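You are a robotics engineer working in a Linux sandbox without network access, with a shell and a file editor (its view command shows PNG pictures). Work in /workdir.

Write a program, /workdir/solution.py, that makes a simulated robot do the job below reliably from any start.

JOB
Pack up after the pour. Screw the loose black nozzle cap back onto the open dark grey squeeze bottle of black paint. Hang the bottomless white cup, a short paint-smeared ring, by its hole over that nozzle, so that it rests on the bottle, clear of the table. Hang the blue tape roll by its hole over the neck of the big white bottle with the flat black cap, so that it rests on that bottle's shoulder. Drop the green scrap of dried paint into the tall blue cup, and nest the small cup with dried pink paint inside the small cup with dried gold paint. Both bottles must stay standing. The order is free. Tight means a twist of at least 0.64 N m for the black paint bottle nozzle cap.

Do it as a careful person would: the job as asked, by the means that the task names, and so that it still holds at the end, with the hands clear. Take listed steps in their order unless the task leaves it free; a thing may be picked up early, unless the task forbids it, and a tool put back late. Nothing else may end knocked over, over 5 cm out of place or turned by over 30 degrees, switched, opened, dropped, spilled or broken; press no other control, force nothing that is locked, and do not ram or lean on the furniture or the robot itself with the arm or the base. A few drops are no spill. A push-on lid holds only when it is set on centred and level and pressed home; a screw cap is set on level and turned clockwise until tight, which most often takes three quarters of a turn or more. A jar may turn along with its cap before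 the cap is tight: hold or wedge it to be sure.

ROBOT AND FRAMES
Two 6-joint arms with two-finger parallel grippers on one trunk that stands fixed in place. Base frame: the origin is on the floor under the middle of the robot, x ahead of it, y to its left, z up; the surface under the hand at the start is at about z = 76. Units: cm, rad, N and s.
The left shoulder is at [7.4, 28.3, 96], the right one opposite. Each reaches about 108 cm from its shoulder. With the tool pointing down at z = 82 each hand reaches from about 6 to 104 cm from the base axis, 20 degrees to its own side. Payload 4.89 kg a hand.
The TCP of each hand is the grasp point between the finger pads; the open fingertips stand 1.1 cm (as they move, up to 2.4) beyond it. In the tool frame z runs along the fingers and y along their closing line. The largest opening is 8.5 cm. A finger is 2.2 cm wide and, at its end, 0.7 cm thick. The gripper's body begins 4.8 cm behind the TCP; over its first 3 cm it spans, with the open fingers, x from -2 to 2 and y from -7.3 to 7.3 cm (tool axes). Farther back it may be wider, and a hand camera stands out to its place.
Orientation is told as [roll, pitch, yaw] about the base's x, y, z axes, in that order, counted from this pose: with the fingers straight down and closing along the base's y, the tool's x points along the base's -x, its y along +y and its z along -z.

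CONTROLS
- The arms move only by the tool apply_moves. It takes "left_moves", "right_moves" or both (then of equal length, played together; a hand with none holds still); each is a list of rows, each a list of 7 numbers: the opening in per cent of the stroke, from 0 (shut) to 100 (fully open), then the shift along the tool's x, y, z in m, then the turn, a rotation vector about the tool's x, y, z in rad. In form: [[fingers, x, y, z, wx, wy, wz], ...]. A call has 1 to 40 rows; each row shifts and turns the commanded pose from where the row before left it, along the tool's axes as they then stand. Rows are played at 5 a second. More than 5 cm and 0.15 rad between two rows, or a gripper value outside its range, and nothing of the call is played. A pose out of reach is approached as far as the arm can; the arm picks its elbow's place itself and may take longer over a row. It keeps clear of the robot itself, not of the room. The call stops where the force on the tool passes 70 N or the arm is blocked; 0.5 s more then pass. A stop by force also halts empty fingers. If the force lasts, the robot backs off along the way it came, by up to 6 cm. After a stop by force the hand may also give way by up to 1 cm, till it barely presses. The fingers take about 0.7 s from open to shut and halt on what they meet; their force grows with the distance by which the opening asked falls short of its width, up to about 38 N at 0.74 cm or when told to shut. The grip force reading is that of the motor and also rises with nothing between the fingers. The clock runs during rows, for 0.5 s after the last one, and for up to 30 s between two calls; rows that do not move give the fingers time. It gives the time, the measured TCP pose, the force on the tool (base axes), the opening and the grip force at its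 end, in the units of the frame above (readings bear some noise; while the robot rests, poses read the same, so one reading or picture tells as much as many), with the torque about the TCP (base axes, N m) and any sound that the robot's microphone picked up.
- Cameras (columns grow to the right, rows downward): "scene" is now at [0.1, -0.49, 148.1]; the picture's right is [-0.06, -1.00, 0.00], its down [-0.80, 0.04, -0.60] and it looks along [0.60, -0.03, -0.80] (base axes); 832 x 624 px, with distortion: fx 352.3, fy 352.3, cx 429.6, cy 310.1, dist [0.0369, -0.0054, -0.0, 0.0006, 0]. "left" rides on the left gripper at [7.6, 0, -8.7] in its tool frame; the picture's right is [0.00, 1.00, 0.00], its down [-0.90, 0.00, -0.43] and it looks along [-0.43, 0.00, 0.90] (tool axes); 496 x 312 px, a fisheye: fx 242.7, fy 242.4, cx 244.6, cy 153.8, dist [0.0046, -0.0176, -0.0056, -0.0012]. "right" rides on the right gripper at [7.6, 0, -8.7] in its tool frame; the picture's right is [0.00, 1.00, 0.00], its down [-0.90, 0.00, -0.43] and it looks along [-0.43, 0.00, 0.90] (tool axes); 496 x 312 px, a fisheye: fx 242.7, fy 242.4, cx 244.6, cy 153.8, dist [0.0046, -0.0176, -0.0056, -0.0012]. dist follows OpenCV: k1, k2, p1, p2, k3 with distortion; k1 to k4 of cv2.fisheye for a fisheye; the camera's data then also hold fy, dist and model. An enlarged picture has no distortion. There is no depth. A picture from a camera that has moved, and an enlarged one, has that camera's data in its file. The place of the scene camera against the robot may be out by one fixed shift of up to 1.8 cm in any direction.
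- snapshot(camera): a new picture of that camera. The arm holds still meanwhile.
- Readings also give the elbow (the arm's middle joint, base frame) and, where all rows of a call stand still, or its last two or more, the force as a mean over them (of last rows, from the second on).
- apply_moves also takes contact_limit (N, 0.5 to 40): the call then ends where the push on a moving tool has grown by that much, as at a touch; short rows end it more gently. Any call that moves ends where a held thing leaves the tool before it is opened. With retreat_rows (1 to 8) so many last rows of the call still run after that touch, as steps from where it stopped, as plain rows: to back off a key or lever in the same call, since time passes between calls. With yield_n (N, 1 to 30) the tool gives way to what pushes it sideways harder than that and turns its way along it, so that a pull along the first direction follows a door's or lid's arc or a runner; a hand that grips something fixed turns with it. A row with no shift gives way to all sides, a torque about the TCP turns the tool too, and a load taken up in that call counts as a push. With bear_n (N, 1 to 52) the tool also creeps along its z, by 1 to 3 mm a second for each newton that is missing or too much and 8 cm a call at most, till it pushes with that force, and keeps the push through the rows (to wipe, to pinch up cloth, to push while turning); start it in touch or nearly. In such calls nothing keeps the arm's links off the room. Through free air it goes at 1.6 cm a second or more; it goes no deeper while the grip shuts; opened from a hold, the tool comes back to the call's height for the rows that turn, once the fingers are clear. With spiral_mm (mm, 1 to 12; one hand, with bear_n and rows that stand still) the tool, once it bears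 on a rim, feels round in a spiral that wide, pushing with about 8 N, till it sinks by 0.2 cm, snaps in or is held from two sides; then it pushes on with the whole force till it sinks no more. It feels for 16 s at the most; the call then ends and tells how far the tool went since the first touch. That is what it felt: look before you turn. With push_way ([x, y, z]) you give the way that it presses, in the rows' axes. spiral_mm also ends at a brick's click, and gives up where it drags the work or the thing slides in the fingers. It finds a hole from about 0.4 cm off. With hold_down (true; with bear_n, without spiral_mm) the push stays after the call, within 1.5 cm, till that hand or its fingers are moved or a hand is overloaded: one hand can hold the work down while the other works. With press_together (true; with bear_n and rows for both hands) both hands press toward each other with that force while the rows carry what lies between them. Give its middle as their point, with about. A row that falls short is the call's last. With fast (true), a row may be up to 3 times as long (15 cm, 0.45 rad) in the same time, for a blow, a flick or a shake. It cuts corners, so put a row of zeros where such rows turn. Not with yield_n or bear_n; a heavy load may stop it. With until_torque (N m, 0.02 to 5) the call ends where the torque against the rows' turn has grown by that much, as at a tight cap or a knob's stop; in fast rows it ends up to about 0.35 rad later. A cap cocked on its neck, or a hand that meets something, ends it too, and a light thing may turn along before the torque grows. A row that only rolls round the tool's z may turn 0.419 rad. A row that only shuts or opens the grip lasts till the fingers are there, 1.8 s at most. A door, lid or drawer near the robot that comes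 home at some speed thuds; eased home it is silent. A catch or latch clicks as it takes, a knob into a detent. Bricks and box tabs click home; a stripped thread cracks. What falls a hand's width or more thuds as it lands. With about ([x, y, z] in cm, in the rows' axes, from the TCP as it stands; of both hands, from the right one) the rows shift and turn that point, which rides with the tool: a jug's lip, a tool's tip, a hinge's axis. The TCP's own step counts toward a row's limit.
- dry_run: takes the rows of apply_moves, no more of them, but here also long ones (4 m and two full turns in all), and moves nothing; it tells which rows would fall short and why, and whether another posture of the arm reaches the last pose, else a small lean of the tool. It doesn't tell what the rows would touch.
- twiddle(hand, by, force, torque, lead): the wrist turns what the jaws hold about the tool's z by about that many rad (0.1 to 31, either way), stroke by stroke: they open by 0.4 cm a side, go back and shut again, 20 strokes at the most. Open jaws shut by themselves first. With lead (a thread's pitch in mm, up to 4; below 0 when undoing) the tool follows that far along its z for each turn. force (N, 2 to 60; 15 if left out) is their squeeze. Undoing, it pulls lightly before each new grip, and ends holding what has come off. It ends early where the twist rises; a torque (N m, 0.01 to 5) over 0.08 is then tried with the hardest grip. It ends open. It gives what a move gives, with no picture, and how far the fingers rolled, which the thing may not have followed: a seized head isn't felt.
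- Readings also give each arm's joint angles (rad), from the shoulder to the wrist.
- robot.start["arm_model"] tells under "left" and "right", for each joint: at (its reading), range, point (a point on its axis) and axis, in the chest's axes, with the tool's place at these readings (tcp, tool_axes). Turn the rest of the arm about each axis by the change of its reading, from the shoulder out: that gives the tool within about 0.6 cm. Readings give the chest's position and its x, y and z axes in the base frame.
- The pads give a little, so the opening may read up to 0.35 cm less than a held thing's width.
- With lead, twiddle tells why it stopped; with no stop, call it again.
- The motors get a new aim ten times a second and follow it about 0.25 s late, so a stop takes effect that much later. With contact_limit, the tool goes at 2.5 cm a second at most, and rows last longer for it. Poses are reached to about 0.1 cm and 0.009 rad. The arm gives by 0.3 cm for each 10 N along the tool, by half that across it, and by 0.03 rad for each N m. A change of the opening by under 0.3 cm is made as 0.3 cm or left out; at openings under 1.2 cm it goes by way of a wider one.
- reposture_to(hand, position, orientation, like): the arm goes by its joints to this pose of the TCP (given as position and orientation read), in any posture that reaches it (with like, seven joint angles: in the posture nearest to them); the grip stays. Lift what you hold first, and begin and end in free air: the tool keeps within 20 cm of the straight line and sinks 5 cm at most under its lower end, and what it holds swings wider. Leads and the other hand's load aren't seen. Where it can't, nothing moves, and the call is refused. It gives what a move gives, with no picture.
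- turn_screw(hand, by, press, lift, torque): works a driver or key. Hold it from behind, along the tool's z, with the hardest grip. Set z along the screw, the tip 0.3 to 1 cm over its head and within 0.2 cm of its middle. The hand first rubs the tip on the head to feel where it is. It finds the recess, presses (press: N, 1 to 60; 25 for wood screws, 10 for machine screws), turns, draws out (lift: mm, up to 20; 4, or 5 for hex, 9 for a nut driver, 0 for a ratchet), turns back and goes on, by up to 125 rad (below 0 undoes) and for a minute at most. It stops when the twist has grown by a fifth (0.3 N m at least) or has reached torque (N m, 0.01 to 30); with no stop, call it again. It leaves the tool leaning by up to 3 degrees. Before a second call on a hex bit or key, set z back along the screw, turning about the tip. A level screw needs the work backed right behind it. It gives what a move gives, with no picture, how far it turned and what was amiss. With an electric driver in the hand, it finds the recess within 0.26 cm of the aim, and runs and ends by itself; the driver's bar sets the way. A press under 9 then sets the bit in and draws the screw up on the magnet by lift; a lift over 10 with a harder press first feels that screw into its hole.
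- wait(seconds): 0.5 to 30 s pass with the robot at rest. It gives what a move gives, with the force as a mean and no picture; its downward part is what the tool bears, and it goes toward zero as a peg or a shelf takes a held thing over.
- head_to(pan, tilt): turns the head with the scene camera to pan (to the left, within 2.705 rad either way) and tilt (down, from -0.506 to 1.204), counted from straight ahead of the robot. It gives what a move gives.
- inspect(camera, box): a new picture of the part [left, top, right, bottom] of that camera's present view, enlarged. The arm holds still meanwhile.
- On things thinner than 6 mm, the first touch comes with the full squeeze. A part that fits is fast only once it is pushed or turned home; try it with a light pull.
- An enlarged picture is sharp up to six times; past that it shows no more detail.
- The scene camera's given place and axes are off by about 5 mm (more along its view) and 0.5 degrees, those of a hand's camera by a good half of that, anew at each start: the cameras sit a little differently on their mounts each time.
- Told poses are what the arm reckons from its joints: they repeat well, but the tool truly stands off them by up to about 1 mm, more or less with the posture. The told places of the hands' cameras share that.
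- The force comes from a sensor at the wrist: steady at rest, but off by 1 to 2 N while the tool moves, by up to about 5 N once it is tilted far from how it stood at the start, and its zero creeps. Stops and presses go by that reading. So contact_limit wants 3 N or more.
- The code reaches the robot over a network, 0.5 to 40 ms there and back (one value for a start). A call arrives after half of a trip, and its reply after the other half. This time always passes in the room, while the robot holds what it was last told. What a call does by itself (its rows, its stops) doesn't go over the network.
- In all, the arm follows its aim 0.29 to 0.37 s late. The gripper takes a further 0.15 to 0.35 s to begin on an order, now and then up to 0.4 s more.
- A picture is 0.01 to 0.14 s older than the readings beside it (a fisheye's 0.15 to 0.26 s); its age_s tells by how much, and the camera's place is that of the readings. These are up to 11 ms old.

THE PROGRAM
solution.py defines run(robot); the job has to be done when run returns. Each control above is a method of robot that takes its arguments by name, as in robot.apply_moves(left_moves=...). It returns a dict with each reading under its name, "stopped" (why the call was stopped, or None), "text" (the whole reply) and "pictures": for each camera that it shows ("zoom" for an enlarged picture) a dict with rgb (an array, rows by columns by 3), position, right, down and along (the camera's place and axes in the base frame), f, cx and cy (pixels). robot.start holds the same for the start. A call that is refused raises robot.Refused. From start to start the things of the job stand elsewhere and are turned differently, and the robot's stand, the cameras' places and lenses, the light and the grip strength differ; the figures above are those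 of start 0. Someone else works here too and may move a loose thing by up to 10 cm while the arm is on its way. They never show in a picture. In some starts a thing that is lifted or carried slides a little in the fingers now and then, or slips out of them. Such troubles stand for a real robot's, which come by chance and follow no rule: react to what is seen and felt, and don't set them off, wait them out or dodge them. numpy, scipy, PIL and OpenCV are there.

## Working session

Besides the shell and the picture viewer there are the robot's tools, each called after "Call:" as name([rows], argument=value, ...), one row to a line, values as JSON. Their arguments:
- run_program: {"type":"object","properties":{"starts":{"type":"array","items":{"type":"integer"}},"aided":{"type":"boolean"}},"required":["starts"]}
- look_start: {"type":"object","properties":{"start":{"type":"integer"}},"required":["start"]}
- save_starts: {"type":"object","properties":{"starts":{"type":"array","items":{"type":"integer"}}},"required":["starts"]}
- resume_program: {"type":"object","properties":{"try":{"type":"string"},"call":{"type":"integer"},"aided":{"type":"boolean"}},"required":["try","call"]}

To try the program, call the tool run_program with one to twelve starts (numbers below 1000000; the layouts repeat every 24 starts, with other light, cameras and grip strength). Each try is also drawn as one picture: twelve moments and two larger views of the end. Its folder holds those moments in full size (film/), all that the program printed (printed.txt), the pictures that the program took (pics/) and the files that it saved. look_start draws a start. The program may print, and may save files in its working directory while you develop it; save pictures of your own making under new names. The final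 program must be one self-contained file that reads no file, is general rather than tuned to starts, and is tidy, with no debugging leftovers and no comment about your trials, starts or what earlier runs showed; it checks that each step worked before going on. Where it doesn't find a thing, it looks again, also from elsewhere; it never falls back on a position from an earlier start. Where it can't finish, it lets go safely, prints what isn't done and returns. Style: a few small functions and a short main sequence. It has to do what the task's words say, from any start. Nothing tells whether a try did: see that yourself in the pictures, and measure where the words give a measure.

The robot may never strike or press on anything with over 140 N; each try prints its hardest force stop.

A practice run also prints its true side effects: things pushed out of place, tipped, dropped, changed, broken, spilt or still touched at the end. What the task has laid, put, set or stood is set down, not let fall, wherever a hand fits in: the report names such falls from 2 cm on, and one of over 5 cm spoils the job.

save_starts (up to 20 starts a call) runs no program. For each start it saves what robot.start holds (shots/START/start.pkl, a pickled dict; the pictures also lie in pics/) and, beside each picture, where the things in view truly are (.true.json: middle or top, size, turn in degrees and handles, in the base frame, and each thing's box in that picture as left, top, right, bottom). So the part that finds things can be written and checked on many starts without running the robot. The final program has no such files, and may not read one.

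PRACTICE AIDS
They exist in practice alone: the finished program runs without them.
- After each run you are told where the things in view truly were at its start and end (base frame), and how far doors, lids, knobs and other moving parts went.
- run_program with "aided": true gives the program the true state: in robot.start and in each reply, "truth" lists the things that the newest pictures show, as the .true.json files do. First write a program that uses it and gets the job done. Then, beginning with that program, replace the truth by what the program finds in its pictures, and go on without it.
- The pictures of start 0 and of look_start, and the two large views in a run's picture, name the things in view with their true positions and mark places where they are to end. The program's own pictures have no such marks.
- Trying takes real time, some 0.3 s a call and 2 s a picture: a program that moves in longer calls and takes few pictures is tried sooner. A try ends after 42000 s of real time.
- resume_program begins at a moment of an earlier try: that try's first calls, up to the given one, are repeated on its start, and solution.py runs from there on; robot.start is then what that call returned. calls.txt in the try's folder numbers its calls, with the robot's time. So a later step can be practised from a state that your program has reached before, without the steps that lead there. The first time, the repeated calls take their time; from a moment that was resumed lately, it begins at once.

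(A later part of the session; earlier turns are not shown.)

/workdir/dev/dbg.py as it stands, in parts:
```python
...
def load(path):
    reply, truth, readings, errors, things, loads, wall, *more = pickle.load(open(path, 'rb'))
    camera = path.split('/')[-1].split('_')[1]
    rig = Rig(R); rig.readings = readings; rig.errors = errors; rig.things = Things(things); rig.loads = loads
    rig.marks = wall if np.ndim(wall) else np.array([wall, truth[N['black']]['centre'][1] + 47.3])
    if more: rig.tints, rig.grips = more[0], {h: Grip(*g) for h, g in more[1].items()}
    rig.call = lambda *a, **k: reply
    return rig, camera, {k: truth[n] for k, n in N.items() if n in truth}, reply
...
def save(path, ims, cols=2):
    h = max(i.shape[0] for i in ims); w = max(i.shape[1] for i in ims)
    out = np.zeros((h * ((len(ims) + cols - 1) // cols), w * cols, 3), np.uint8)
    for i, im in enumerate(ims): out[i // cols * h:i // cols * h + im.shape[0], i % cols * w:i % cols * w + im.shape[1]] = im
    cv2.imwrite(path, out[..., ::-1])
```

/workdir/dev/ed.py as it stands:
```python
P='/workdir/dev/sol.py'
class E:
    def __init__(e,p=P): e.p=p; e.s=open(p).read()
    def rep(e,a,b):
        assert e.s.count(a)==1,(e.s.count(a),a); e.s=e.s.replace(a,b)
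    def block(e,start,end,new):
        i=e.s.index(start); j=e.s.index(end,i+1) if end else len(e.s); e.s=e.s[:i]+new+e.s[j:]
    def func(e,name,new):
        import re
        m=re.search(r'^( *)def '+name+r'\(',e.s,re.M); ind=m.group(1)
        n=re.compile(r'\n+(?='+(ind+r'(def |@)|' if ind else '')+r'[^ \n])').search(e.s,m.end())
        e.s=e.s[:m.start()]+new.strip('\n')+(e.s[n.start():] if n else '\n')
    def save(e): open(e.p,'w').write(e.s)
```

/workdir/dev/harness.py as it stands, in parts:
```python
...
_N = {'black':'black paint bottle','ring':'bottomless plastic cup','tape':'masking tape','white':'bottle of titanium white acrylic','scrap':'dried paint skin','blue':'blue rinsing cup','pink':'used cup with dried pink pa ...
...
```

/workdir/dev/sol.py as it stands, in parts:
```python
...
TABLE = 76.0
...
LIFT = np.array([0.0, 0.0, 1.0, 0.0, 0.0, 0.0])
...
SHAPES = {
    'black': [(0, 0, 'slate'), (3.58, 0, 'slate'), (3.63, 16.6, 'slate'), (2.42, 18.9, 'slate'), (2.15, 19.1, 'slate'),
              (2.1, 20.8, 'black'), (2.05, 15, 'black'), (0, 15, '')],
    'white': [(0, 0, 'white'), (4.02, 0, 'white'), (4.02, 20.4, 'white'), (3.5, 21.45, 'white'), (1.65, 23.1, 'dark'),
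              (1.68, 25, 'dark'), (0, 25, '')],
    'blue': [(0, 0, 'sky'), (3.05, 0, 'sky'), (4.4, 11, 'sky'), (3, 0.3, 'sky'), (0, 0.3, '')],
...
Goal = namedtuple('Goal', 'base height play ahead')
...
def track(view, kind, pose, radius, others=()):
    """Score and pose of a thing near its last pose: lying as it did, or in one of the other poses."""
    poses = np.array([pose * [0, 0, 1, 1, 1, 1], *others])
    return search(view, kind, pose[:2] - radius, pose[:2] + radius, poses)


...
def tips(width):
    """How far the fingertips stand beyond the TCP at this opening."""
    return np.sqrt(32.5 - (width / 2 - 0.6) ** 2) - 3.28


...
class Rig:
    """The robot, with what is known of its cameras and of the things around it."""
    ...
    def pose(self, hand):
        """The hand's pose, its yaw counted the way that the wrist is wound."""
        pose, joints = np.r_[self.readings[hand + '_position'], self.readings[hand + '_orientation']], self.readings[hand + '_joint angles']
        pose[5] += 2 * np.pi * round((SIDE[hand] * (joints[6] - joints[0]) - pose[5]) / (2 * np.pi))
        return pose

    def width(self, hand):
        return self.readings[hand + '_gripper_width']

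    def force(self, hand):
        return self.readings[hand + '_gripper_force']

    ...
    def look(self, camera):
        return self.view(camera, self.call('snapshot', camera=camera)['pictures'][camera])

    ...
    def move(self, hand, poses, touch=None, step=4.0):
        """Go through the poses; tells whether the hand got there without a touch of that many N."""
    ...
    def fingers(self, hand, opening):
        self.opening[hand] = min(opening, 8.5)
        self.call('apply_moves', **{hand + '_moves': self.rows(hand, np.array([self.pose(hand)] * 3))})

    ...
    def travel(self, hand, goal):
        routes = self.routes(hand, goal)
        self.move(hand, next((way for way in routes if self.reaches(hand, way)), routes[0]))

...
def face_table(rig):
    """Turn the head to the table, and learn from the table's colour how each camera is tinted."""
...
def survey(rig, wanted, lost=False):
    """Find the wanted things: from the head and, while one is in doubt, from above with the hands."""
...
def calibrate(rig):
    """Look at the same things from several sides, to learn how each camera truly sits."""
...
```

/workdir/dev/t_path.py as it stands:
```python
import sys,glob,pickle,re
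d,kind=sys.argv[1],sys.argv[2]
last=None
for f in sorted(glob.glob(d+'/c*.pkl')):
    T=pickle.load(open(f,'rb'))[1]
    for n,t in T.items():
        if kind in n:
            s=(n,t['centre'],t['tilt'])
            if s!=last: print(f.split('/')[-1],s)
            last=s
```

```bash
cd /workdir && for s in 54 57; do python3 dev/t_path.py runs/031_start$s "rinsing"; python3 dev/t_path.py runs/031_start$s "skin"; done; awk '/deliver \(left\) #146/,/TRUE/' runs/031_start57/log.txt | sed 's/stopped in row.*//;s/-0.00/0/g;s/0\.00/0/g' | cut -c1-150 | head -24; grep -B4 "deliver (left) #146" runs/031_start57/log.txt | cut -c1-150; cat > dev/t_p.py <<'E'
from dbg import *
ims=[]
for f in sys.argv[1:]:
    f=glob.glob(f+'*')[0]
    rep=pickle.load(open(f,'rb'))[0]
    im=list(rep['pictures'].values())[0]['rgb']
    ims.append(cv2.resize(im,None,fx=620/im.shape[1],fy=620/im.shape[1]))
save('dev/o.png',ims,2)
E
python3 dev/t_p.py runs/031_start54/c086 runs/031_start54/c089 runs/031_start54/c078  runs/031_start54/c092
```

```text
c006_scene_face_table.pkl ('blue rinsing cup', [42.0, 25.0, 81.5], 0)
c086_scene_overview.pkl ('blue rinsing cup', [40.1, 52.0, 107.4], 0)
c089_left_look_down.pkl ('blue rinsing cup', [60.3, 55.2, 79.7], 83)
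c092_scene_overview.pkl ('blue rinsing cup', [60.4, 54.9, 79.7], 83)
c006_scene_face_table.pkl ('masking tape', [35.0, -27.0, 77.2], 0)
c006_scene_face_table.pkl ('dried paint skin', [28.9, 21.9, 76.6], 0)
c007_scene_overview.pkl ('masking tape', [35.0, -27.0, 77.2], 0)
c007_scene_overview.pkl ('dried paint skin', [28.9, 21.9, 76.6], 0)
c008_scene_calibrate.pkl ('masking tape', [35.0, -27.0, 77.2], 0)
c008_scene_calibrate.pkl ('dried paint skin', [28.9, 21.9, 76.6], 0)
c011_left_calibrate.pkl ('masking tape', [35.0, -27.0, 77.2], 0)
c011_left_calibrate.pkl ('dried paint skin', [28.9, 21.9, 76.6], 0)
c014_left_calibrate.pkl ('masking tape', [35.0, -27.0, 77.2], 0)
c014_left_calibrate.pkl ('dried paint skin', [28.9, 21.9, 76.6], 0)
c017_left_calibrate.pkl ('masking tape', [35.0, -27.0, 77.2], 0)
c017_left_calibrate.pkl ('dried paint skin', [28.9, 21.9, 76.6], 0)
c022_right_calibrate.pkl ('masking tape', [35.0, -27.0, 77.2], 0)
c022_right_calibrate.pkl ('dried paint skin', [28.9, 21.9, 76.6], 0)
c025_right_calibrate.pkl ('masking tape', [35.0, -27.0, 77.2], 0)
c025_right_calibrate.pkl ('dried paint skin', [28.9, 21.9, 76.6], 0)
c028_right_calibrate.pkl ('masking tape', [35.0, -27.0, 77.2], 0)
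c028_right_calibrate.pkl ('dried paint skin', [28.9, 21.9, 76.6], 0)
c031_scene_overview.pkl ('masking tape', [35.0, -27.0, 77.2], 0)
c031_scene_overview.pkl ('dried paint skin', [28.9, 21.9, 76.6], 0)
c035_right_approach.pkl ('masking tape', [35.0, -27.0, 77.2], 0)
c035_right_approach.pkl ('dried paint skin', [28.9, 21.9, 76.6], 0)
c037_right_approach.pkl ('masking tape', [35.0, -27.0, 77.2], 0)
c037_right_approach.pkl ('dried paint skin', [28.9, 21.9, 76.6], 0)
c039_right_approach.pkl ('masking tape', [35.0, -27.0, 77.2], 0)
c039_right_approach.pkl ('dried paint skin', [28.9, 21.9, 76.6], 0)
c046_right_see_load.pkl ('masking tape', [35.0, -27.0, 77.2], 0)
c046_right_see_load.pkl ('dried paint skin', [28.9, 21.9, 76.6], 0)
c054_scene_overview.pkl ('masking tape', [35.0, -27.0, 77.2], 0)
c054_scene_overview.pkl ('dried paint skin', [28.9, 21.9, 76.6], 0)
c057_right_look_down.pkl ('masking tape', [35.0, -27.0, 77.2], 0)
c057_right_look_down.pkl ('dried paint skin', [28.9, 21.9, 76.6], 0)
c063_scene_overview.pkl ('masking tape', [35.0, -27.0, 77.2], 0)
c063_scene_overview.pkl ('dried paint skin', [28.9, 21.9, 76.6], 0)
c067_left_approach.pkl ('masking tape', [35.0, -27.0, 77.2], 0)
c067_left_approach.pkl ('dried paint skin', [28.9, 21.9, 76.6], 0)
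c069_left_approach.pkl ('masking tape', [35.0, -27.0, 77.2], 0)
c069_left_approach.pkl ('dried paint skin', [28.9, 21.9, 76.6], 0)
c071_left_approach.pkl ('masking tape', [35.0, -27.0, 77.2], 0)
c071_left_approach.pkl ('dried paint skin', [28.9, 21.9, 76.6], 0)
c078_left_see_load.pkl ('masking tape', [35.0, -27.0, 77.2], 0)
c078_left_see_load.pkl ('dried paint skin', [46.3, 25.1, 94.4], 0)
c086_scene_overview.pkl ('masking tape', [35.0, -27.0, 77.2], 0)
c086_scene_overview.pkl ('dried paint skin', [40.2, 52.0, 103.0], 0)
c089_left_look_down.pkl ('masking tape', [35.0, -27.0, 77.2], 0)
c089_left_look_down.pkl ('dried paint skin', [59.6, 55.3, 76.9], 166)
c092_scene_overview.pkl ('masking tape', [35.0, -27.0, 77.2], 0)
c092_scene_overview.pkl ('dried paint skin', [59.6, 55.2, 77.0], 161)
c095_left_look_down.pkl ('masking tape', [35.0, -27.0, 77.2], 0)
c095_left_look_down.pkl ('dried paint skin', [59.6, 55.2, 77.0], 160)
c098_left_look_down.pkl ('masking tape', [35.0, -27.0, 77.2], 0)
c098_left_look_down.pkl ('dried paint skin', [59.6, 55.2, 77.0], 160)
c103_right_look_down.pkl ('masking tape', [35.0, -27.0, 77.2], 0)
c103_right_look_down.pkl ('dried paint skin', [59.6, 55.2, 77.0], 160)
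c106_right_look_down.pkl ('masking tape', [35.0, -27.0, 77.2], 0)
c106_right_look_down.pkl ('dried paint skin', [59.6, 55.2, 77.0], 160)
c111_left_look_down.pkl ('masking tape', [35.0, -27.0, 77.2], 0)
c111_left_look_down.pkl ('dried paint skin', [59.6, 55.2, 77.0], 160)
c115_scene_overview.pkl ('masking tape', [35.0, -27.0, 77.2], 0)
c115_scene_overview.pkl ('dried paint skin', [59.6, 55.2, 77.0], 160)
c119_left_approach.pkl ('masking tape', [35.0, -27.0, 77.2], 0)
c119_left_approach.pkl ('dried paint skin', [59.6, 55.2, 77.0], 160)
c121_left_approach.pkl ('masking tape', [35.0, -27.0, 77.2], 0)
c121_left_approach.pkl ('dried paint skin', [59.6, 55.2, 77.0], 160)
c123_left_approach.pkl ('masking tape', [35.0, -27.0, 77.2], 0)
c123_left_approach.pkl ('dried paint skin', [59.6, 55.2, 77.0], 160)
c137_scene_overview.pkl ('masking tape', [35.0, -27.0, 77.2], 0)
c137_scene_overview.pkl ('dried paint skin', [59.6, 55.2, 77.0], 160)
c138_scene_seat_views.pkl ('masking tape', [35.0, -27.0, 77.2], 0)
c138_scene_seat_views.pkl ('dried paint skin', [59.6, 55.2, 77.0], 160)
c139_scene_overview.pkl ('masking tape', [35.0, -27.0, 77.2], 0)
c139_scene_overview.pkl ('dried paint skin', [59.6, 55.2, 77.0], 160)
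c140_scene_confirm.pkl ('masking tape', [35.0, -27.0, 77.2], 0)
c140_scene_confirm.pkl ('dried paint skin', [59.6, 55.2, 77.0], 160)
c144_left_approach.pkl ('masking tape', [35.0, -27.0, 77.2], 0)
c144_left_approach.pkl ('dried paint skin', [59.6, 55.2, 77.0], 160)
c146_left_approach.pkl ('masking tape', [35.0, -27.0, 77.2], 0)
c146_left_approach.pkl ('dried paint skin', [59.6, 55.2, 77.0], 160)
c148_left_approach.pkl ('masking tape', [35.0, -27.0, 77.2], 0)
c148_left_approach.pkl ('dried paint skin', [59.6, 55.2, 77.0], 160)
c155_left_see_load.pkl ('masking tape', [35.0, -27.0, 77.2], 0)
c155_left_see_load.pkl ('dried paint skin', [59.6, 55.2, 77.0], 160)
c163_scene_overview.pkl ('masking tape', [35.0, -27.0, 77.2], 0)
c163_scene_overview.pkl ('dried paint skin', [59.6, 55.2, 77.0], 160)
c164_scene_seat_views.pkl ('masking tape', [35.0, -27.0, 77.2], 0)
c164_scene_seat_views.pkl ('dried paint skin', [59.6, 55.2, 77.0], 160)
c168_right_approach.pkl ('masking tape', [35.0, -27.0, 77.2], 0)
c168_right_approach.pkl ('dried paint skin', [59.6, 55.2, 77.0], 160)
c170_right_approach.pkl ('masking tape', [35.0, -27.0, 77.2], 0)
c170_right_approach.pkl ('dried paint skin', [59.6, 55.2, 77.0], 160)
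c172_right_approach.pkl ('masking tape', [35.0, -27.0, 77.2], 0)
c172_right_approach.pkl ('dried paint skin', [59.6, 55.2, 77.0], 160)
c178_left_approach.pkl ('masking tape', [35.0, -27.0, 77.2], 0)
c178_left_approach.pkl ('dried paint skin', [59.6, 55.2, 77.0], 160)
c180_left_approach.pkl ('masking tape', [35.0, -27.0, 77.2], 0)
c180_left_approach.pkl ('dried paint skin', [59.6, 55.2, 77.0], 160)
c182_left_approach.pkl ('masking tape', [35.0, -27.0, 77.2], 0)
c182_left_approach.pkl ('dried paint skin', [59.6, 55.2, 77.0], 160)
c193_scene_overview.pkl ('masking tape', [35.0, -27.0, 77.2], 0)
c193_scene_overview.pkl ('dried paint skin', [59.6, 55.2, 77.0], 160)
c194_scene_seat_views.pkl ('masking tape', [35.0, -27.0, 77.2], 0)
c194_scene_seat_views.pkl ('dried paint skin', [59.6, 55.2, 77.0], 160)
c196_scene_overview.pkl ('masking tape', [35.0, -27.0, 77.2], 0)
c196_scene_overview.pkl ('dried paint skin', [59.6, 55.2, 77.0], 160)
c200_left_approach.pkl ('masking tape', [35.0, -27.0, 77.2], 0)
c200_left_approach.pkl ('dried paint skin', [59.6, 55.2, 77.0], 160)
c202_left_approach.pkl ('masking tape', [35.0, -27.0, 77.2], 0)
c202_left_approach.pkl ('dried paint skin', [59.6, 55.2, 77.0], 160)
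c204_left_approach.pkl ('masking tape', [35.0, -27.0, 77.2], 0)
c204_left_approach.pkl ('dried paint skin', [59.6, 55.2, 77.0], 160)
c216_scene_overview.pkl ('masking tape', [35.0, -27.0, 77.2], 0)
c216_scene_overview.pkl ('dried paint skin', [59.6, 55.2, 77.0], 160)
c217_scene_seat_views.pkl ('masking tape', [35.0, -27.0, 77.2], 0)
c217_scene_seat_views.pkl ('dried paint skin', [59.6, 55.2, 77.0], 160)
c218_scene_overview.pkl ('masking tape', [35.0, -27.0, 77.2], 0)
c218_scene_overview.pkl ('dried paint skin', [59.6, 55.2, 77.0], 160)
c219_scene_confirm.pkl ('masking tape', [35.0, -27.0, 77.2], 0)
c219_scene_confirm.pkl ('dried paint skin', [59.6, 55.2, 77.0], 160)
c220_scene_confirm.pkl ('masking tape', [35.0, -27.0, 77.2], 0)
c220_scene_confirm.pkl ('dried paint skin', [59.6, 55.2, 77.0], 160)
c223_left_look_down.pkl ('masking tape', [35.0, -27.0, 77.2], 0)
c223_left_look_down.pkl ('dried paint skin', [59.6, 55.2, 77.0], 160)
c224_left_confirm.pkl ('masking tape', [35.0, -27.0, 77.2], 0)
c224_left_confirm.pkl ('dried paint skin', [59.6, 55.2, 77.0], 160)
c225_left_confirm.pkl ('masking tape', [35.0, -27.0, 77.2], 0)
c225_left_confirm.pkl ('dried paint skin', [59.6, 55.2, 77.0], 160)
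c230_right_look_down.pkl ('masking tape', [35.0, -27.0, 77.2], 0)
c230_right_look_down.pkl ('dried paint skin', [59.6, 55.2, 77.0], 160)
c231_right_confirm.pkl ('masking tape', [35.0, -27.0, 77.2], 0)
c231_right_confirm.pkl ('dried paint skin', [59.6, 55.2, 77.0], 160)
c232_right_confirm.pkl ('masking tape', [35.0, -27.0, 77.2], 0)
c232_right_confirm.pkl ('dried paint skin', [59.6, 55.2, 77.0], 160)
c237_left_look_down.pkl ('masking tape', [35.0, -27.0, 77.2], 0)
c237_left_look_down.pkl ('dried paint skin', [59.6, 55.2, 77.0], 160)
c238_left_confirm.pkl ('masking tape', [35.0, -27.0, 77.2], 0)
c238_left_confirm.pkl ('dried paint skin', [59.6, 55.2, 77.0], 160)
c239_left_confirm.pkl ('masking tape', [35.0, -27.0, 77.2], 0)
c239_left_confirm.pkl ('dried paint skin', [59.6, 55.2, 77.0], 160)
c242_left_look_down.pkl ('masking tape', [35.0, -27.0, 77.2], 0)
c242_left_look_down.pkl ('dried paint skin', [59.6, 55.2, 77.0], 160)
c243_left_confirm.pkl ('masking tape', [35.0, -27.0, 77.2], 0)
c243_left_confirm.pkl ('dried paint skin', [59.6, 55.2, 77.0], 160)
c244_left_confirm.pkl ('masking tape', [35.0, -27.0, 77.2], 0)
c244_left_confirm.pkl ('dried paint skin', [59.6, 55.2, 77.0], 160)
c249_right_look_down.pkl ('masking tape', [35.0, -27.0, 77.2], 0)
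c249_right_look_down.pkl ('dried paint skin', [59.6, 55.2, 77.0], 160)
c250_right_confirm.pkl ('masking tape', [35.0, -27.0, 77.2], 0)
c250_right_confirm.pkl ('dried paint skin', [59.6, 55.2, 77.0], 160)
c251_right_confirm.pkl ('masking tape', [35.0, -27.0, 77.2], 0)
c251_right_confirm.pkl ('dried paint skin', [59.6, 55.2, 77.0], 160)
c254_right_look_down.pkl ('masking tape', [35.0, -27.0, 77.2], 0)
c254_right_look_down.pkl ('dried paint skin', [59.6, 55.2, 77.0], 160)
c255_right_confirm.pkl ('masking tape', [35.0, -27.0, 77.2], 0)
c255_right_confirm.pkl ('dried paint skin', [59.6, 55.2, 77.0], 160)
c259_right_approach.pkl ('masking tape', [35.0, -27.0, 77.2], 0)
c259_right_approach.pkl ('dried paint skin', [59.6, 55.2, 77.0], 160)
c264_right_approach.pkl ('masking tape', [35.0, -27.0, 77.2], 0)
c264_right_approach.pkl ('dried paint skin', [59.6, 55.2, 77.0], 160)
c269_right_approach.pkl ('masking tape', [35.0, -27.0, 77.2], 0)
c269_right_approach.pkl ('dried paint skin', [59.6, 55.2, 77.0], 160)
c271_right_approach.pkl ('masking tape', [35.0, -27.0, 77.2], 0)
c271_right_approach.pkl ('dried paint skin', [59.6, 55.2, 77.0], 160)
c276_right_approach.pkl ('masking tape', [35.0, -27.0, 77.2], 0)
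c276_right_approach.pkl ('dried paint skin', [59.6, 55.2, 77.0], 160)
c281_right_approach.pkl ('masking tape', [35.0, -27.0, 77.2], 0)
c281_right_approach.pkl ('dried paint skin', [59.6, 55.2, 77.0], 160)
c283_right_approach.pkl ('masking tape', [35.0, -27.0, 77.2], 0)
c283_right_approach.pkl ('dried paint skin', [59.6, 55.2, 77.0], 160)
c290_scene_overview.pkl ('masking tape', [35.0, -27.0, 77.2], 0)
c290_scene_overview.pkl ('dried paint skin', [59.6, 55.2, 77.0], 160)
c291_scene_seat_views.pkl ('masking tape', [35.0, -27.0, 77.2], 0)
c291_scene_seat_views.pkl ('dried paint skin', [59.6, 55.2, 77.0], 160)
c292_scene_overview.pkl ('masking tape', [35.0, -27.0, 77.2], 0)
c292_scene_overview.pkl ('dried paint skin', [59.6, 55.2, 77.0], 160)
c293_scene_confirm.pkl ('masking tape', [35.0, -27.0, 77.2], 0)
c293_scene_confirm.pkl ('dried paint skin', [59.6, 55.2, 77.0], 160)
c294_scene_confirm.pkl ('masking tape', [35.0, -27.0, 77.2], 0)
c294_scene_confirm.pkl ('dried paint skin', [59.6, 55.2, 77.0], 160)
c297_left_look_down.pkl ('masking tape', [35.0, -27.0, 77.2], 0)
c297_left_look_down.pkl ('dried paint skin', [59.6, 55.2, 77.0], 160)
c298_left_confirm.pkl ('masking tape', [35.0, -27.0, 77.2], 0)
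c298_left_confirm.pkl ('dried paint skin', [59.6, 55.2, 77.0], 160)
c299_left_confirm.pkl ('masking tape', [35.0, -27.0, 77.2], 0)
c299_left_confirm.pkl ('dried paint skin', [59.6, 55.2, 77.0], 160)
c304_right_look_down.pkl ('masking tape', [35.0, -27.0, 77.2], 0)
c304_right_look_down.pkl ('dried paint skin', [59.6, 55.2, 77.0], 160)
c305_right_confirm.pkl ('masking tape', [35.0, -27.0, 77.2], 0)
c305_right_confirm.pkl ('dried paint skin', [59.6, 55.2, 77.0], 160)
c306_right_confirm.pkl ('masking tape', [35.0, -27.0, 77.2], 0)
c306_right_confirm.pkl ('dried paint skin', [59.6, 55.2, 77.0], 160)
c311_left_look_down.pkl ('masking tape', [35.0, -27.0, 77.2], 0)
c311_left_look_down.pkl ('dried paint skin', [59.6, 55.2, 77.0], 160)
c312_left_confirm.pkl ('masking tape', [35.0, -27.0, 77.2], 0)
c312_left_confirm.pkl ('dried paint skin', [59.6, 55.2, 77.0], 160)
c313_left_confirm.pkl ('masking tape', [35.0, -27.0, 77.2], 0)
c313_left_confirm.pkl ('dried paint skin', [59.6, 55.2, 77.0], 160)
c316_left_look_down.pkl ('masking tape', [35.0, -27.0, 77.2], 0)
c316_left_look_down.pkl ('dried paint skin', [59.6, 55.2, 77.0], 160)
c317_left_confirm.pkl ('masking tape', [35.0, -27.0, 77.2], 0)
c317_left_confirm.pkl ('dried paint skin', [59.6, 55.2, 77.0], 160)
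c318_left_confirm.pkl ('masking tape', [35.0, -27.0, 77.2], 0)
c318_left_confirm.pkl ('dried paint skin', [59.6, 55.2, 77.0], 160)
c323_right_look_down.pkl ('masking tape', [35.0, -27.0, 77.2], 0)
c323_right_look_down.pkl ('dried paint skin', [59.6, 55.2, 77.0], 160)
c324_right_confirm.pkl ('masking tape', [35.0, -27.0, 77.2], 0)
c324_right_confirm.pkl ('dried paint skin', [59.6, 55.2, 77.0], 160)
c325_right_confirm.pkl ('masking tape', [35.0, -27.0, 77.2], 0)
c325_right_confirm.pkl ('dried paint skin', [59.6, 55.2, 77.0], 160)
c328_right_look_down.pkl ('masking tape', [35.0, -27.0, 77.2], 0)
c328_right_look_down.pkl ('dried paint skin', [59.6, 55.2, 77.0], 160)
c329_right_confirm.pkl ('masking tape', [35.0, -27.0, 77.2], 0)
c329_right_confirm.pkl ('dried paint skin', [59.6, 55.2, 77.0], 160)
c330_right_confirm.pkl ('masking tape', [35.0, -27.0, 77.2], 0)
c330_right_confirm.pkl ('dried paint skin', [59.6, 55.2, 77.0], 160)
c335_left_look_down.pkl ('masking tape', [35.0, -27.0, 77.2], 0)
c335_left_look_down.pkl ('dried paint skin', [59.6, 55.2, 77.0], 160)
c336_left_confirm.pkl ('masking tape', [35.0, -27.0, 77.2], 0)
c336_left_confirm.pkl ('dried paint skin', [59.6, 55.2, 77.0], 160)
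c337_left_confirm.pkl ('masking tape', [35.0, -27.0, 77.2], 0)
c337_left_confirm.pkl ('dried paint skin', [59.6, 55.2, 77.0], 160)
< truncated lines 225-709 >
...skin', [39.5, 29.6, 76.6], 175)
c139_left_approach.pkl ('masking tape', [45.0, -27.0, 77.2], 0)
c139_left_approach.pkl ('dried paint skin', [39.5, 29.6, 76.6], 175)
c141_left_approach.pkl ('masking tape', [45.0, -27.0, 77.2], 0)
c141_left_approach.pkl ('dried paint skin', [39.5, 29.6, 76.6], 175)
c143_left_approach.pkl ('masking tape', [45.0, -27.0, 77.2], 0)
c143_left_approach.pkl ('dried paint skin', [39.5, 29.6, 76.6], 175)
c150_left_see_load.pkl ('masking tape', [45.0, -27.0, 77.2], 0)
c150_left_see_load.pkl ('dried paint skin', [55.8, 24.9, 94.5], 173)
c158_scene_overview.pkl ('masking tape', [45.0, -27.0, 77.2], 0)
c158_scene_overview.pkl ('dried paint skin', [40.0, 51.7, 103.0], 175)
c161_left_look_down.pkl ('masking tape', [45.0, -27.0, 77.2], 0)
c161_left_look_down.pkl ('dried paint skin', [83.4, 95.0, 0.6], 175)
c164_scene_overview.pkl ('masking tape', [45.0, -27.0, 77.2], 0)
c164_scene_overview.pkl ('dried paint skin', [83.4, 95.0, 0.6], 175)
c167_left_look_down.pkl ('masking tape', [45.0, -27.0, 77.2], 0)
c167_left_look_down.pkl ('dried paint skin', [83.4, 95.0, 0.6], 175)
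c170_left_look_down.pkl ('masking tape', [45.0, -27.0, 77.2], 0)
c170_left_look_down.pkl ('dried paint skin', [83.4, 95.0, 0.6], 175)
c175_right_look_down.pkl ('masking tape', [45.0, -27.0, 77.2], 0)
c175_right_look_down.pkl ('dried paint skin', [83.4, 95.0, 0.6], 175)
c178_right_look_down.pkl ('masking tape', [45.0, -27.0, 77.2], 0)
c178_right_look_down.pkl ('dried paint skin', [83.4, 95.0, 0.6], 175)
c183_left_look_down.pkl ('masking tape', [45.0, -27.0, 77.2], 0)
c183_left_look_down.pkl ('dried paint skin', [83.4, 95.0, 0.6], 175)
c187_scene_overview.pkl ('masking tape', [45.0, -27.0, 77.2], 0)
c187_scene_overview.pkl ('dried paint skin', [83.4, 95.0, 0.6], 175)
c191_left_approach.pkl ('masking tape', [45.0, -27.0, 77.2], 0)
c191_left_approach.pkl ('dried paint skin', [83.4, 95.0, 0.6], 175)
c193_left_approach.pkl ('masking tape', [45.0, -27.0, 77.2], 0)
c193_left_approach.pkl ('dried paint skin', [83.4, 95.0, 0.6], 175)
c195_left_approach.pkl ('masking tape', [45.0, -27.0, 77.2], 0)
c195_left_approach.pkl ('dried paint skin', [83.4, 95.0, 0.6], 175)
c209_scene_overview.pkl ('masking tape', [45.0, -27.0, 77.2], 0)
c209_scene_overview.pkl ('dried paint skin', [83.4, 95.0, 0.6], 175)
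c210_scene_seat_views.pkl ('masking tape', [45.0, -27.0, 77.2], 0)
c210_scene_seat_views.pkl ('dried paint skin', [83.4, 95.0, 0.6], 175)
c211_scene_overview.pkl ('masking tape', [45.0, -27.0, 77.2], 0)
c211_scene_overview.pkl ('dried paint skin', [83.4, 95.0, 0.6], 175)
c212_scene_confirm.pkl ('masking tape', [45.0, -27.0, 77.2], 0)
c212_scene_confirm.pkl ('dried paint skin', [83.4, 95.0, 0.6], 175)
c216_right_approach.pkl ('masking tape', [45.0, -27.0, 77.2], 0)
c216_right_approach.pkl ('dried paint skin', [83.4, 95.0, 0.6], 175)
c218_right_approach.pkl ('masking tape', [45.0, -27.0, 77.2], 0)
c218_right_approach.pkl ('dried paint skin', [83.4, 95.0, 0.6], 175)
c220_right_approach.pkl ('masking tape', [45.0, -27.0, 77.2], 0)
c220_right_approach.pkl ('dried paint skin', [83.4, 95.0, 0.6], 175)
c233_scene_overview.pkl ('masking tape', [45.0, -27.0, 77.2], 0)
c233_scene_overview.pkl ('dried paint skin', [83.4, 95.0, 0.6], 175)
c234_scene_seat_views.pkl ('masking tape', [45.0, -27.0, 77.2], 0)
c234_scene_seat_views.pkl ('dried paint skin', [83.4, 95.0, 0.6], 175)
c235_scene_overview.pkl ('masking tape', [45.0, -27.0, 77.2], 0)
c235_scene_overview.pkl ('dried paint skin', [83.4, 95.0, 0.6], 175)
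c236_scene_confirm.pkl ('masking tape', [45.0, -27.0, 77.2], 0)
c236_scene_confirm.pkl ('dried paint skin', [83.4, 95.0, 0.6], 175)
c240_right_approach.pkl ('masking tape', [45.0, -27.0, 77.2], 0)
c240_right_approach.pkl ('dried paint skin', [83.4, 95.0, 0.6], 175)
c242_right_approach.pkl ('masking tape', [45.0, -27.0, 77.2], 0)
c242_right_approach.pkl ('dried paint skin', [83.4, 95.0, 0.6], 175)
c244_right_approach.pkl ('masking tape', [45.0, -27.0, 77.2], 0)
c244_right_approach.pkl ('dried paint skin', [83.4, 95.0, 0.6], 175)
c251_right_see_load.pkl ('masking tape', [45.0, -27.0, 77.2], 0)
c251_right_see_load.pkl ('dried paint skin', [83.4, 95.0, 0.6], 175)
c261_scene_overview.pkl ('masking tape', [45.0, -27.0, 77.2], 0)
c261_scene_overview.pkl ('dried paint skin', [83.4, 95.0, 0.6], 175)
c262_scene_seat_views.pkl ('masking tape', [45.0, -27.0, 77.2], 0)
c262_scene_seat_views.pkl ('dried paint skin', [83.4, 95.0, 0.6], 175)
c266_right_approach.pkl ('masking tape', [45.0, -27.0, 77.2], 0)
c266_right_approach.pkl ('dried paint skin', [83.4, 95.0, 0.6], 175)
c268_right_approach.pkl ('masking tape', [45.0, -27.0, 77.2], 0)
c268_right_approach.pkl ('dried paint skin', [83.4, 95.0, 0.6], 175)
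c270_right_approach.pkl ('masking tape', [45.0, -27.0, 77.2], 0)
c270_right_approach.pkl ('dried paint skin', [83.4, 95.0, 0.6], 175)
c276_left_approach.pkl ('masking tape', [45.0, -27.0, 77.2], 0)
c276_left_approach.pkl ('dried paint skin', [83.4, 95.0, 0.6], 175)
c278_left_approach.pkl ('masking tape', [45.0, -27.0, 77.2], 0)
c278_left_approach.pkl ('dried paint skin', [83.4, 95.0, 0.6], 175)
c280_left_approach.pkl ('masking tape', [45.0, -27.0, 77.2], 0)
c280_left_approach.pkl ('dried paint skin', [83.4, 95.0, 0.6], 175)
c291_scene_overview.pkl ('masking tape', [45.0, -27.0, 77.2], 0)
c291_scene_overview.pkl ('dried paint skin', [83.4, 95.0, 0.6], 175)
c292_scene_seat_views.pkl ('masking tape', [45.0, -27.0, 77.2], 0)
c292_scene_seat_views.pkl ('dried paint skin', [83.4, 95.0, 0.6], 175)
c294_scene_overview.pkl ('masking tape', [45.0, -27.0, 77.2], 0)
c294_scene_overview.pkl ('dried paint skin', [83.4, 95.0, 0.6], 175)
c298_left_approach.pkl ('masking tape', [45.0, -27.0, 77.2], 0)
c298_left_approach.pkl ('dried paint skin', [83.4, 95.0, 0.6], 175)
c300_left_approach.pkl ('masking tape', [45.0, -27.0, 77.2], 0)
c300_left_approach.pkl ('dried paint skin', [83.4, 95.0, 0.6], 175)
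c305_left_approach.pkl ('masking tape', [45.0, -27.0, 77.2], 0)
c305_left_approach.pkl ('dried paint skin', [83.4, 95.0, 0.6], 175)
c307_left_approach.pkl ('masking tape', [45.0, -27.0, 77.2], 0)
c307_left_approach.pkl ('dried paint skin', [83.4, 95.0, 0.6], 175)
c309_left_approach.pkl ('masking tape', [45.0, -27.0, 77.2], 0)
c309_left_approach.pkl ('dried paint skin', [83.4, 95.0, 0.6], 175)
c323_scene_overview.pkl ('masking tape', [45.0, -27.0, 77.2], 0)
c323_scene_overview.pkl ('dried paint skin', [83.4, 95.0, 0.6], 175)
c324_scene_seat_views.pkl ('masking tape', [45.0, -27.0, 77.2], 0)
c324_scene_seat_views.pkl ('dried paint skin', [83.4, 95.0, 0.6], 175)
c325_scene_overview.pkl ('masking tape', [45.0, -27.0, 77.2], 0)
c325_scene_overview.pkl ('dried paint skin', [83.4, 95.0, 0.6], 175)
c326_scene_confirm.pkl ('masking tape', [45.0, -27.0, 77.2], 0)
c326_scene_confirm.pkl ('dried paint skin', [83.4, 95.0, 0.6], 175)
c330_right_approach.pkl ('masking tape', [45.0, -27.0, 77.2], 0)
c330_right_approach.pkl ('dried paint skin', [83.4, 95.0, 0.6], 175)
c332_right_approach.pkl ('masking tape', [45.0, -27.0, 77.2], 0)
c332_right_approach.pkl ('dried paint skin', [83.4, 95.0, 0.6], 175)
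c334_right_approach.pkl ('masking tape', [45.0, -27.0, 77.2], 0)
c334_right_approach.pkl ('dried paint skin', [83.4, 95.0, 0.6], 175)
c348_scene_overview.pkl ('masking tape', [45.0, -27.0, 77.2], 0)
c348_scene_overview.pkl ('dried paint skin', [83.4, 95.0, 0.6], 175)
c349_scene_seat_views.pkl ('masking tape', [45.0, -27.0, 77.2], 0)
c349_scene_seat_views.pkl ('dried paint skin', [83.4, 95.0, 0.6], 175)
c350_scene_overview.pkl ('masking tape', [45.0, -27.0, 77.2], 0)
c350_scene_overview.pkl ('dried paint skin', [83.4, 95.0, 0.6], 175)
c351_scene_confirm.pkl ('masking tape', [45.0, -27.0, 77.2], 0)
c351_scene_confirm.pkl ('dried paint skin', [83.4, 95.0, 0.6], 175)
c355_right_approach.pkl ('masking tape', [45.0, -27.0, 77.2], 0)
c355_right_approach.pkl ('dried paint skin', [83.4, 95.0, 0.6], 175)
c357_right_approach.pkl ('masking tape', [45.0, -27.0, 77.2], 0)
c357_right_approach.pkl ('dried paint skin', [83.4, 95.0, 0.6], 175)
c359_right_approach.pkl ('masking tape', [45.0, -27.0, 77.2], 0)
c359_right_approach.pkl ('dried paint skin', [83.4, 95.0, 0.6], 175)
c372_scene_overview.pkl ('masking tape', [45.0, -27.0, 77.2], 0)
c372_scene_overview.pkl ('dried paint skin', [83.4, 95.0, 0.6], 175)
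c373_scene_seat_views.pkl ('masking tape', [45.0, -27.0, 77.2], 0)
c373_scene_seat_views.pkl ('dried paint skin', [83.4, 95.0, 0.6], 175)
c374_scene_overview.pkl ('masking tape', [45.0, -27.0, 77.2], 0)
c374_scene_overview.pkl ('dried paint skin', [83.4, 95.0, 0.6], 175)
c375_scene_confirm.pkl ('masking tape', [45.0, -27.0, 77.2], 0)
c375_scene_confirm.pkl ('dried paint skin', [83.4, 95.0, 0.6], 175)
c379_right_approach.pkl ('masking tape', [45.0, -27.0, 77.2], 0)
c379_right_approach.pkl ('dried paint skin', [83.4, 95.0, 0.6], 175)
c381_right_approach.pkl ('masking tape', [45.0, -27.0, 77.2], 0)
c381_right_approach.pkl ('dried paint skin', [83.4, 95.0, 0.6], 175)
c383_right_approach.pkl ('masking tape', [45.0, -27.0, 77.2], 0)
c383_right_approach.pkl ('dried paint skin', [83.4, 95.0, 0.6], 175)
c397_scene_overview.pkl ('masking tape', [45.0, -27.0, 77.2], 0)
c397_scene_overview.pkl ('dried paint skin', [83.4, 95.0, 0.6], 175)
c398_scene_seat_views.pkl ('masking tape', [45.0, -27.0, 77.2], 0)
c398_scene_seat_views.pkl ('dried paint skin', [83.4, 95.0, 0.6], 175)
c399_scene_overview.pkl ('masking tape', [45.0, -27.0, 77.2], 0)
c399_scene_overview.pkl ('dried paint skin', [83.4, 95.0, 0.6], 175)
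c400_scene_confirm.pkl ('masking tape', [45.0, -27.0, 77.2], 0)
c400_scene_confirm.pkl ('dried paint skin', [83.4, 95.0, 0.6], 175)
c404_right_approach.pkl ('masking tape', [45.0, -27.0, 77.2], 0)
c404_right_approach.pkl ('dried paint skin', [83.4, 95.0, 0.6], 175)
c406_right_approach.pkl ('masking tape', [45.0, -27.0, 77.2], 0)
c406_right_approach.pkl ('dried paint skin', [83.4, 95.0, 0.6], 175)
c408_right_approach.pkl ('masking tape', [45.0, -27.0, 77.2], 0)
c408_right_approach.pkl ('dried paint skin', [83.4, 95.0, 0.6], 175)
c426_scene_overview.pkl ('masking tape', [45.0, -27.0, 77.2], 0)
c426_scene_overview.pkl ('dried paint skin', [83.4, 95.0, 0.6], 175)
c427_scene_seat_views.pkl ('masking tape', [45.0, -27.0, 77.2], 0)
c427_scene_seat_views.pkl ('dried paint skin', [83.4, 95.0, 0.6], 175)
c428_scene_overview.pkl ('masking tape', [45.0, -27.0, 77.2], 0)
c428_scene_overview.pkl ('dried paint skin', [83.4, 95.0, 0.6], 175)
c429_scene_confirm.pkl ('masking tape', [45.0, -27.0, 77.2], 0)
c429_scene_confirm.pkl ('dried paint skin', [83.4, 95.0, 0.6], 175)
c433_right_approach.pkl ('masking tape', [45.0, -27.0, 77.2], 0)
c433_right_approach.pkl ('dried paint skin', [83.4, 95.0, 0.6], 175)
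c435_right_approach.pkl ('masking tape', [45.0, -27.0, 77.2], 0)
c435_right_approach.pkl ('dried paint skin', [83.4, 95.0, 0.6], 175)
c437_right_approach.pkl ('masking tape', [45.0, -27.0, 77.2], 0)
c437_right_approach.pkl ('dried paint skin', [83.4, 95.0, 0.6], 175)
c455_scene_overview.pkl ('masking tape', [45.0, -27.0, 77.2], 0)
c455_scene_overview.pkl ('dried paint skin', [83.4, 95.0, 0.6], 175)
c456_scene_seat_views.pkl ('masking tape', [45.0, -27.0, 77.2], 0)
c456_scene_seat_views.pkl ('dried paint skin', [83.4, 95.0, 0.6], 175)
c457_scene_overview.pkl ('masking tape', [45.0, -27.0, 77.2], 0)
c457_scene_overview.pkl ('dried paint skin', [83.4, 95.0, 0.6], 175)
c458_scene_confirm.pkl ('masking tape', [45.0, -27.0, 77.2], 0)
c458_scene_confirm.pkl ('dried paint skin', [83.4, 95.0, 0.6], 175)
c462_right_approach.pkl ('masking tape', [45.0, -27.0, 77.2], 0)
c462_right_approach.pkl ('dried paint skin', [83.4, 95.0, 0.6], 175)
c464_right_approach.pkl ('masking tape', [45.0, -27.0, 77.2], 0)
c464_right_approach.pkl ('dried paint skin', [83.4, 95.0, 0.6], 175)
c466_right_approach.pkl ('masking tape', [45.0, -27.0, 77.2], 0)
c466_right_approach.pkl ('dried paint skin', [83.4, 95.0, 0.6], 175)
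c473_right_see_load.pkl ('masking tape', [45.0, -27.0, 77.2], 0)
c473_right_see_load.pkl ('dried paint skin', [83.4, 95.0, 0.6], 175)
c481_scene_overview.pkl ('masking tape', [45.0, -27.0, 77.2], 0)
c481_scene_overview.pkl ('dried paint skin', [83.4, 95.0, 0.6], 175)
c482_scene_seat_views.pkl ('masking tape', [45.0, -27.0, 77.2], 0)
c482_scene_seat_views.pkl ('dried paint skin', [83.4, 95.0, 0.6], 175)
c484_scene_overview.pkl ('masking tape', [45.0, -27.0, 77.2], 0)
c484_scene_overview.pkl ('dried paint skin', [83.4, 95.0, 0.6], 175)
c488_right_approach.pkl ('masking tape', [45.0, -27.0, 77.2], 0)
c488_right_approach.pkl ('dried paint skin', [83.4, 95.0, 0.6], 175)
c490_right_approach.pkl ('masking tape', [45.0, -27.0, 77.2], 0)
c490_right_approach.pkl ('dried paint skin', [83.4, 95.0, 0.6], 175)
c492_right_approach.pkl ('masking tape', [45.0, -27.0, 77.2], 0)
c492_right_approach.pkl ('dried paint skin', [83.4, 95.0, 0.6], 175)
c499_right_see_load.pkl ('masking tape', [51.9, -10.0, 105.9], 0)
c499_right_see_load.pkl ('dried paint skin', [83.4, 95.0, 0.6], 175)
c507_scene_overview.pkl ('masking tape', [52.0, -10.0, 98.2], 0)
c507_scene_overview.pkl ('dried paint skin', [83.4, 95.0, 0.6], 175)
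c508_scene_seat_views.pkl ('masking tape', [52.0, -10.0, 98.2], 0)
c508_scene_seat_views.pkl ('dried paint skin', [83.4, 95.0, 0.6], 175)
  deliver (left) #146 t=213
    choose (left,[52.07 25.08 88.11 0 0 0]) room [4.56] marks [62.12 57.00]
    #149 move left [56.03 24.94 96.16 0.01 0 0] w 4.16 9.3 F [-0.6, 0.9, -0.2] 
    see_load (left) #149 t=217
      track scrap 1 (0.55,[56.02 24.90 94.55 0.27 0.96 0]) ERR [0.22 0 0.05] tilt 90/173
      held [0.01 -0.05 1.61 -0.27 0.96 0] ERR [0.22 0 0.05] tilt 90/173
    track blue 1 (0.69,[52.04 25.05 81.50 0 0 1.00]) ERR [0.04 0.05 0] tilt 0/0
    lower (left,[52.06 25.09 88.11 0 0 0],2) #150 t=217
      #151 move left [52.06 25.14 95.13 0 -0.01 0] w 4.16 8.7 F [0.4, 0.5, -0.2] 
      #152 move left [52.08 25.11 89.73 0 0 0] w 4.16 8.8 F [-0.1, -0.1, 0.5] 
      #153 move left [52.08 25.13 88.04 0.01 0 0] w 4.16 9.2 F [0.1, -0.2, 0.0] 
    let_go (left) #153 t=224
      #154 fingers left [52.08 25.13 88.05 0.01 0 0] w 5.41 0.1 F [0.1, -0.1, 0.1]  heard: thud
      #155 move left [52.05 25.12 96.08 0.01 0 0] w 5.41 0.2 F [-0.5, -0.2, -1.0] 
  arrived (scrap) #155 t=227
    #157 move left [40.07 52.01 113.97 0 0 0] w 5.41 0.0 F [-0.1, 0.0, -0.2] 
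    #160 move left [57.96 25.05 100.51 0 0 0] w 8.48 0.1 F [-0.2, 0.5, 0.0]  heard: thud, thud
    -> False
  survey ((scrap),True) #161 t=234
    #163 move left [40.01 51.99 114.01 0 0 0] w 8.48 0.0 F [-0.1, -0.6, 0.3] 
    hunt scrap (0,None) 
    hunt scrap (0,None) 
    #166 move left [60.16 29.07 110 0 0.01 0] w 8.48 0.0 F [-0.5, 0.2, -0.2] 
    hunt scrap (0,None) 
      -> left
    #145 fingers left [39.82 29.42 78.26 -0.00 -0.00 -1.15] w 4.11 7.9 F [-1.4, 0.2, 3.6] 
    #146 move left [39.79 29.42 84.14 -0.01 -0.01 -1.15] w 4.16 8.3 F [-0.4, 0.4, -0.2] 
    -> left
  deliver (left) #146 t=213
```

View /workdir/dev/o.png

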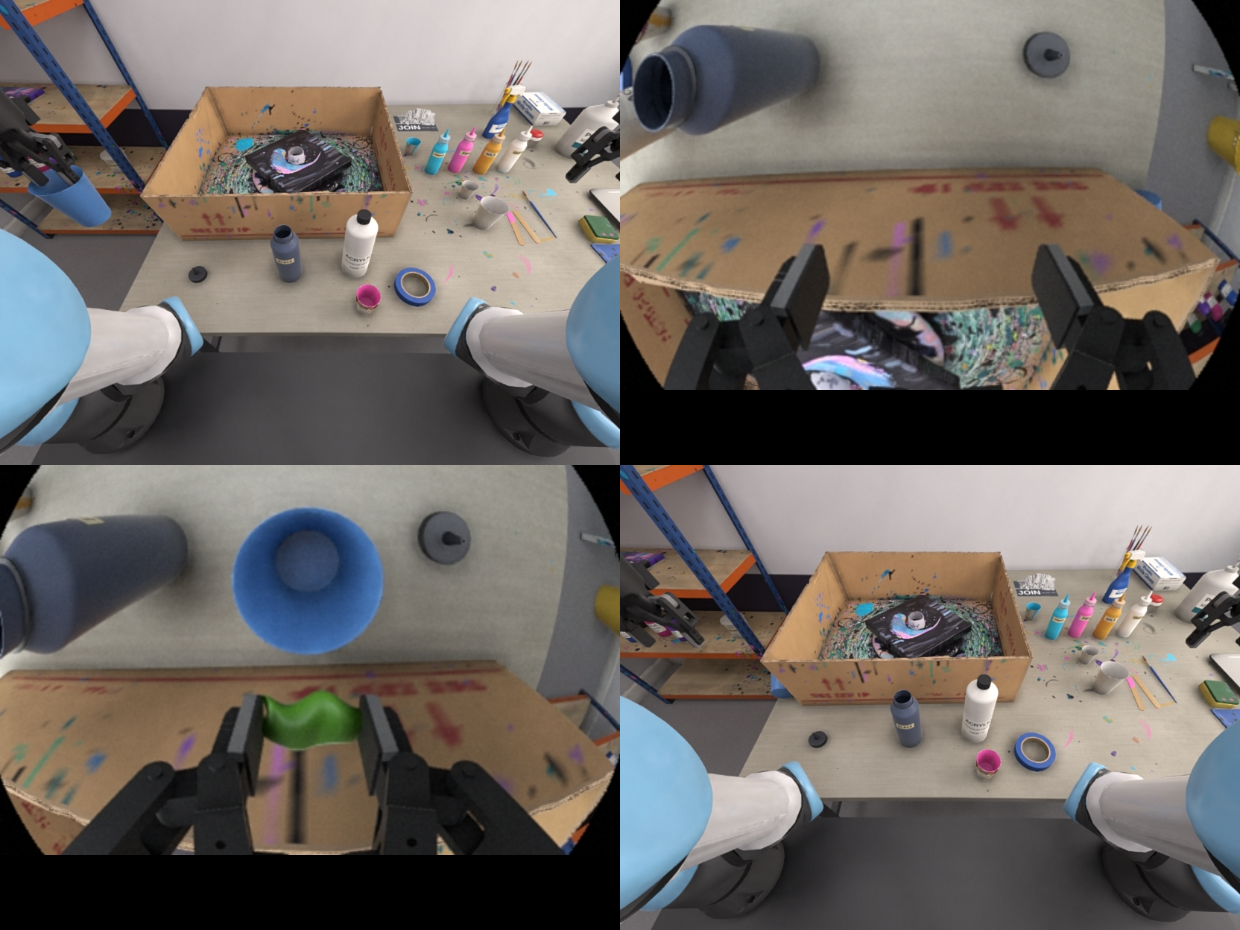

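```bash
cd /workdir && sed -i 's/if kind in n:/if kind in n and "masking" not in n:/' dev/t_path.py && python3 - <<'E'
import sys,pickle; sys.path.insert(0,'dev')
from ed import E
e=E()
e.rep("Goal('blue', 10.5, 2, 4)","Goal('blue', 12, 2, 4)")
e.save()
print(pickle.load(open('runs/031_start57/c067_left_approach.pkl','rb'))[1]['dried paint skin'])
E
cat > dev/x_scrap.py <<'E'
def run(robot):
    rig = Rig(robot)
    face_table(rig); survey(rig, [k for k in SHAPES if k not in ('ring',)]); calibrate(rig)
    home = rig.things['scrap'].copy(); hand = 'left'
    modes = [('long', 3.9), ('cross', 1.0), ('long', 3.3), ('cross', 0), ('long', 4.2), ('cross', 1.6)]
    for n in range(24):
        way, tight = modes[n % len(modes)]
        p = rig.things['scrap']; yaw = np.arctan2(p[4], p[3]) + (np.pi / 2 if way == 'long' else 0)
        yaw = (yaw + 0.8 + np.pi / 2) % np.pi - np.pi / 2 - 0.8
        w = 5 if way == 'long' else 2
        g = np.r_[p[:2], TABLE + 0.05 + tips(w), 0, 0, yaw]
        rig.opening[hand] = 6.6 if way == 'long' else 4.5
        rig.travel(hand, g + 6 * LIFT)
        s, p = track(rig.look(hand), 'scrap', p, 3)
        if s < 0.2: print('lost'); break
        g[:2] = p[:2]
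        rig.move(hand, [g], step=2)
        rig.fingers(hand, tight)
        a = f"{way} {tight} w {rig.width(hand)} f {rig.force(hand)} Fz {rig.readings['left_wrist_force'][2]}"
        try:
            rig.move(hand, [rig.pose(hand) + 3 * LIFT], step=2)
            rig.move(hand, [np.r_[home[:2], g[2] + 3, 0, 0, -1.52 if way == 'long' else 0.05]], step=2)
            b = f'-> {rig.width(hand)} {rig.force(hand)}'
            rig.move(hand, [rig.pose(hand) - 2.8 * LIFT], step=2)
        except Trouble as t: b = 'LEFT'
        rig.fingers(hand, 6.6); rig.move(hand, [rig.pose(hand) + 6 * LIFT])
        s, p = track(rig.look(hand), 'scrap', home, 6); rig.things['scrap'] = p
        print(a, b, _T[_N['scrap']]['tilt'])
E
cat dev/sol.py dev/harness.py dev/x_scrap.py > solution.py
```

```text
{'name': 'dried paint skin', 'centre': [38.9, 21.9, 76.6], 'size': [5.0, 3.1, 1.3], 'yaw': 0.0, 'tilt': 0, 'foot_top_z': [76.0, 77.3]}
```

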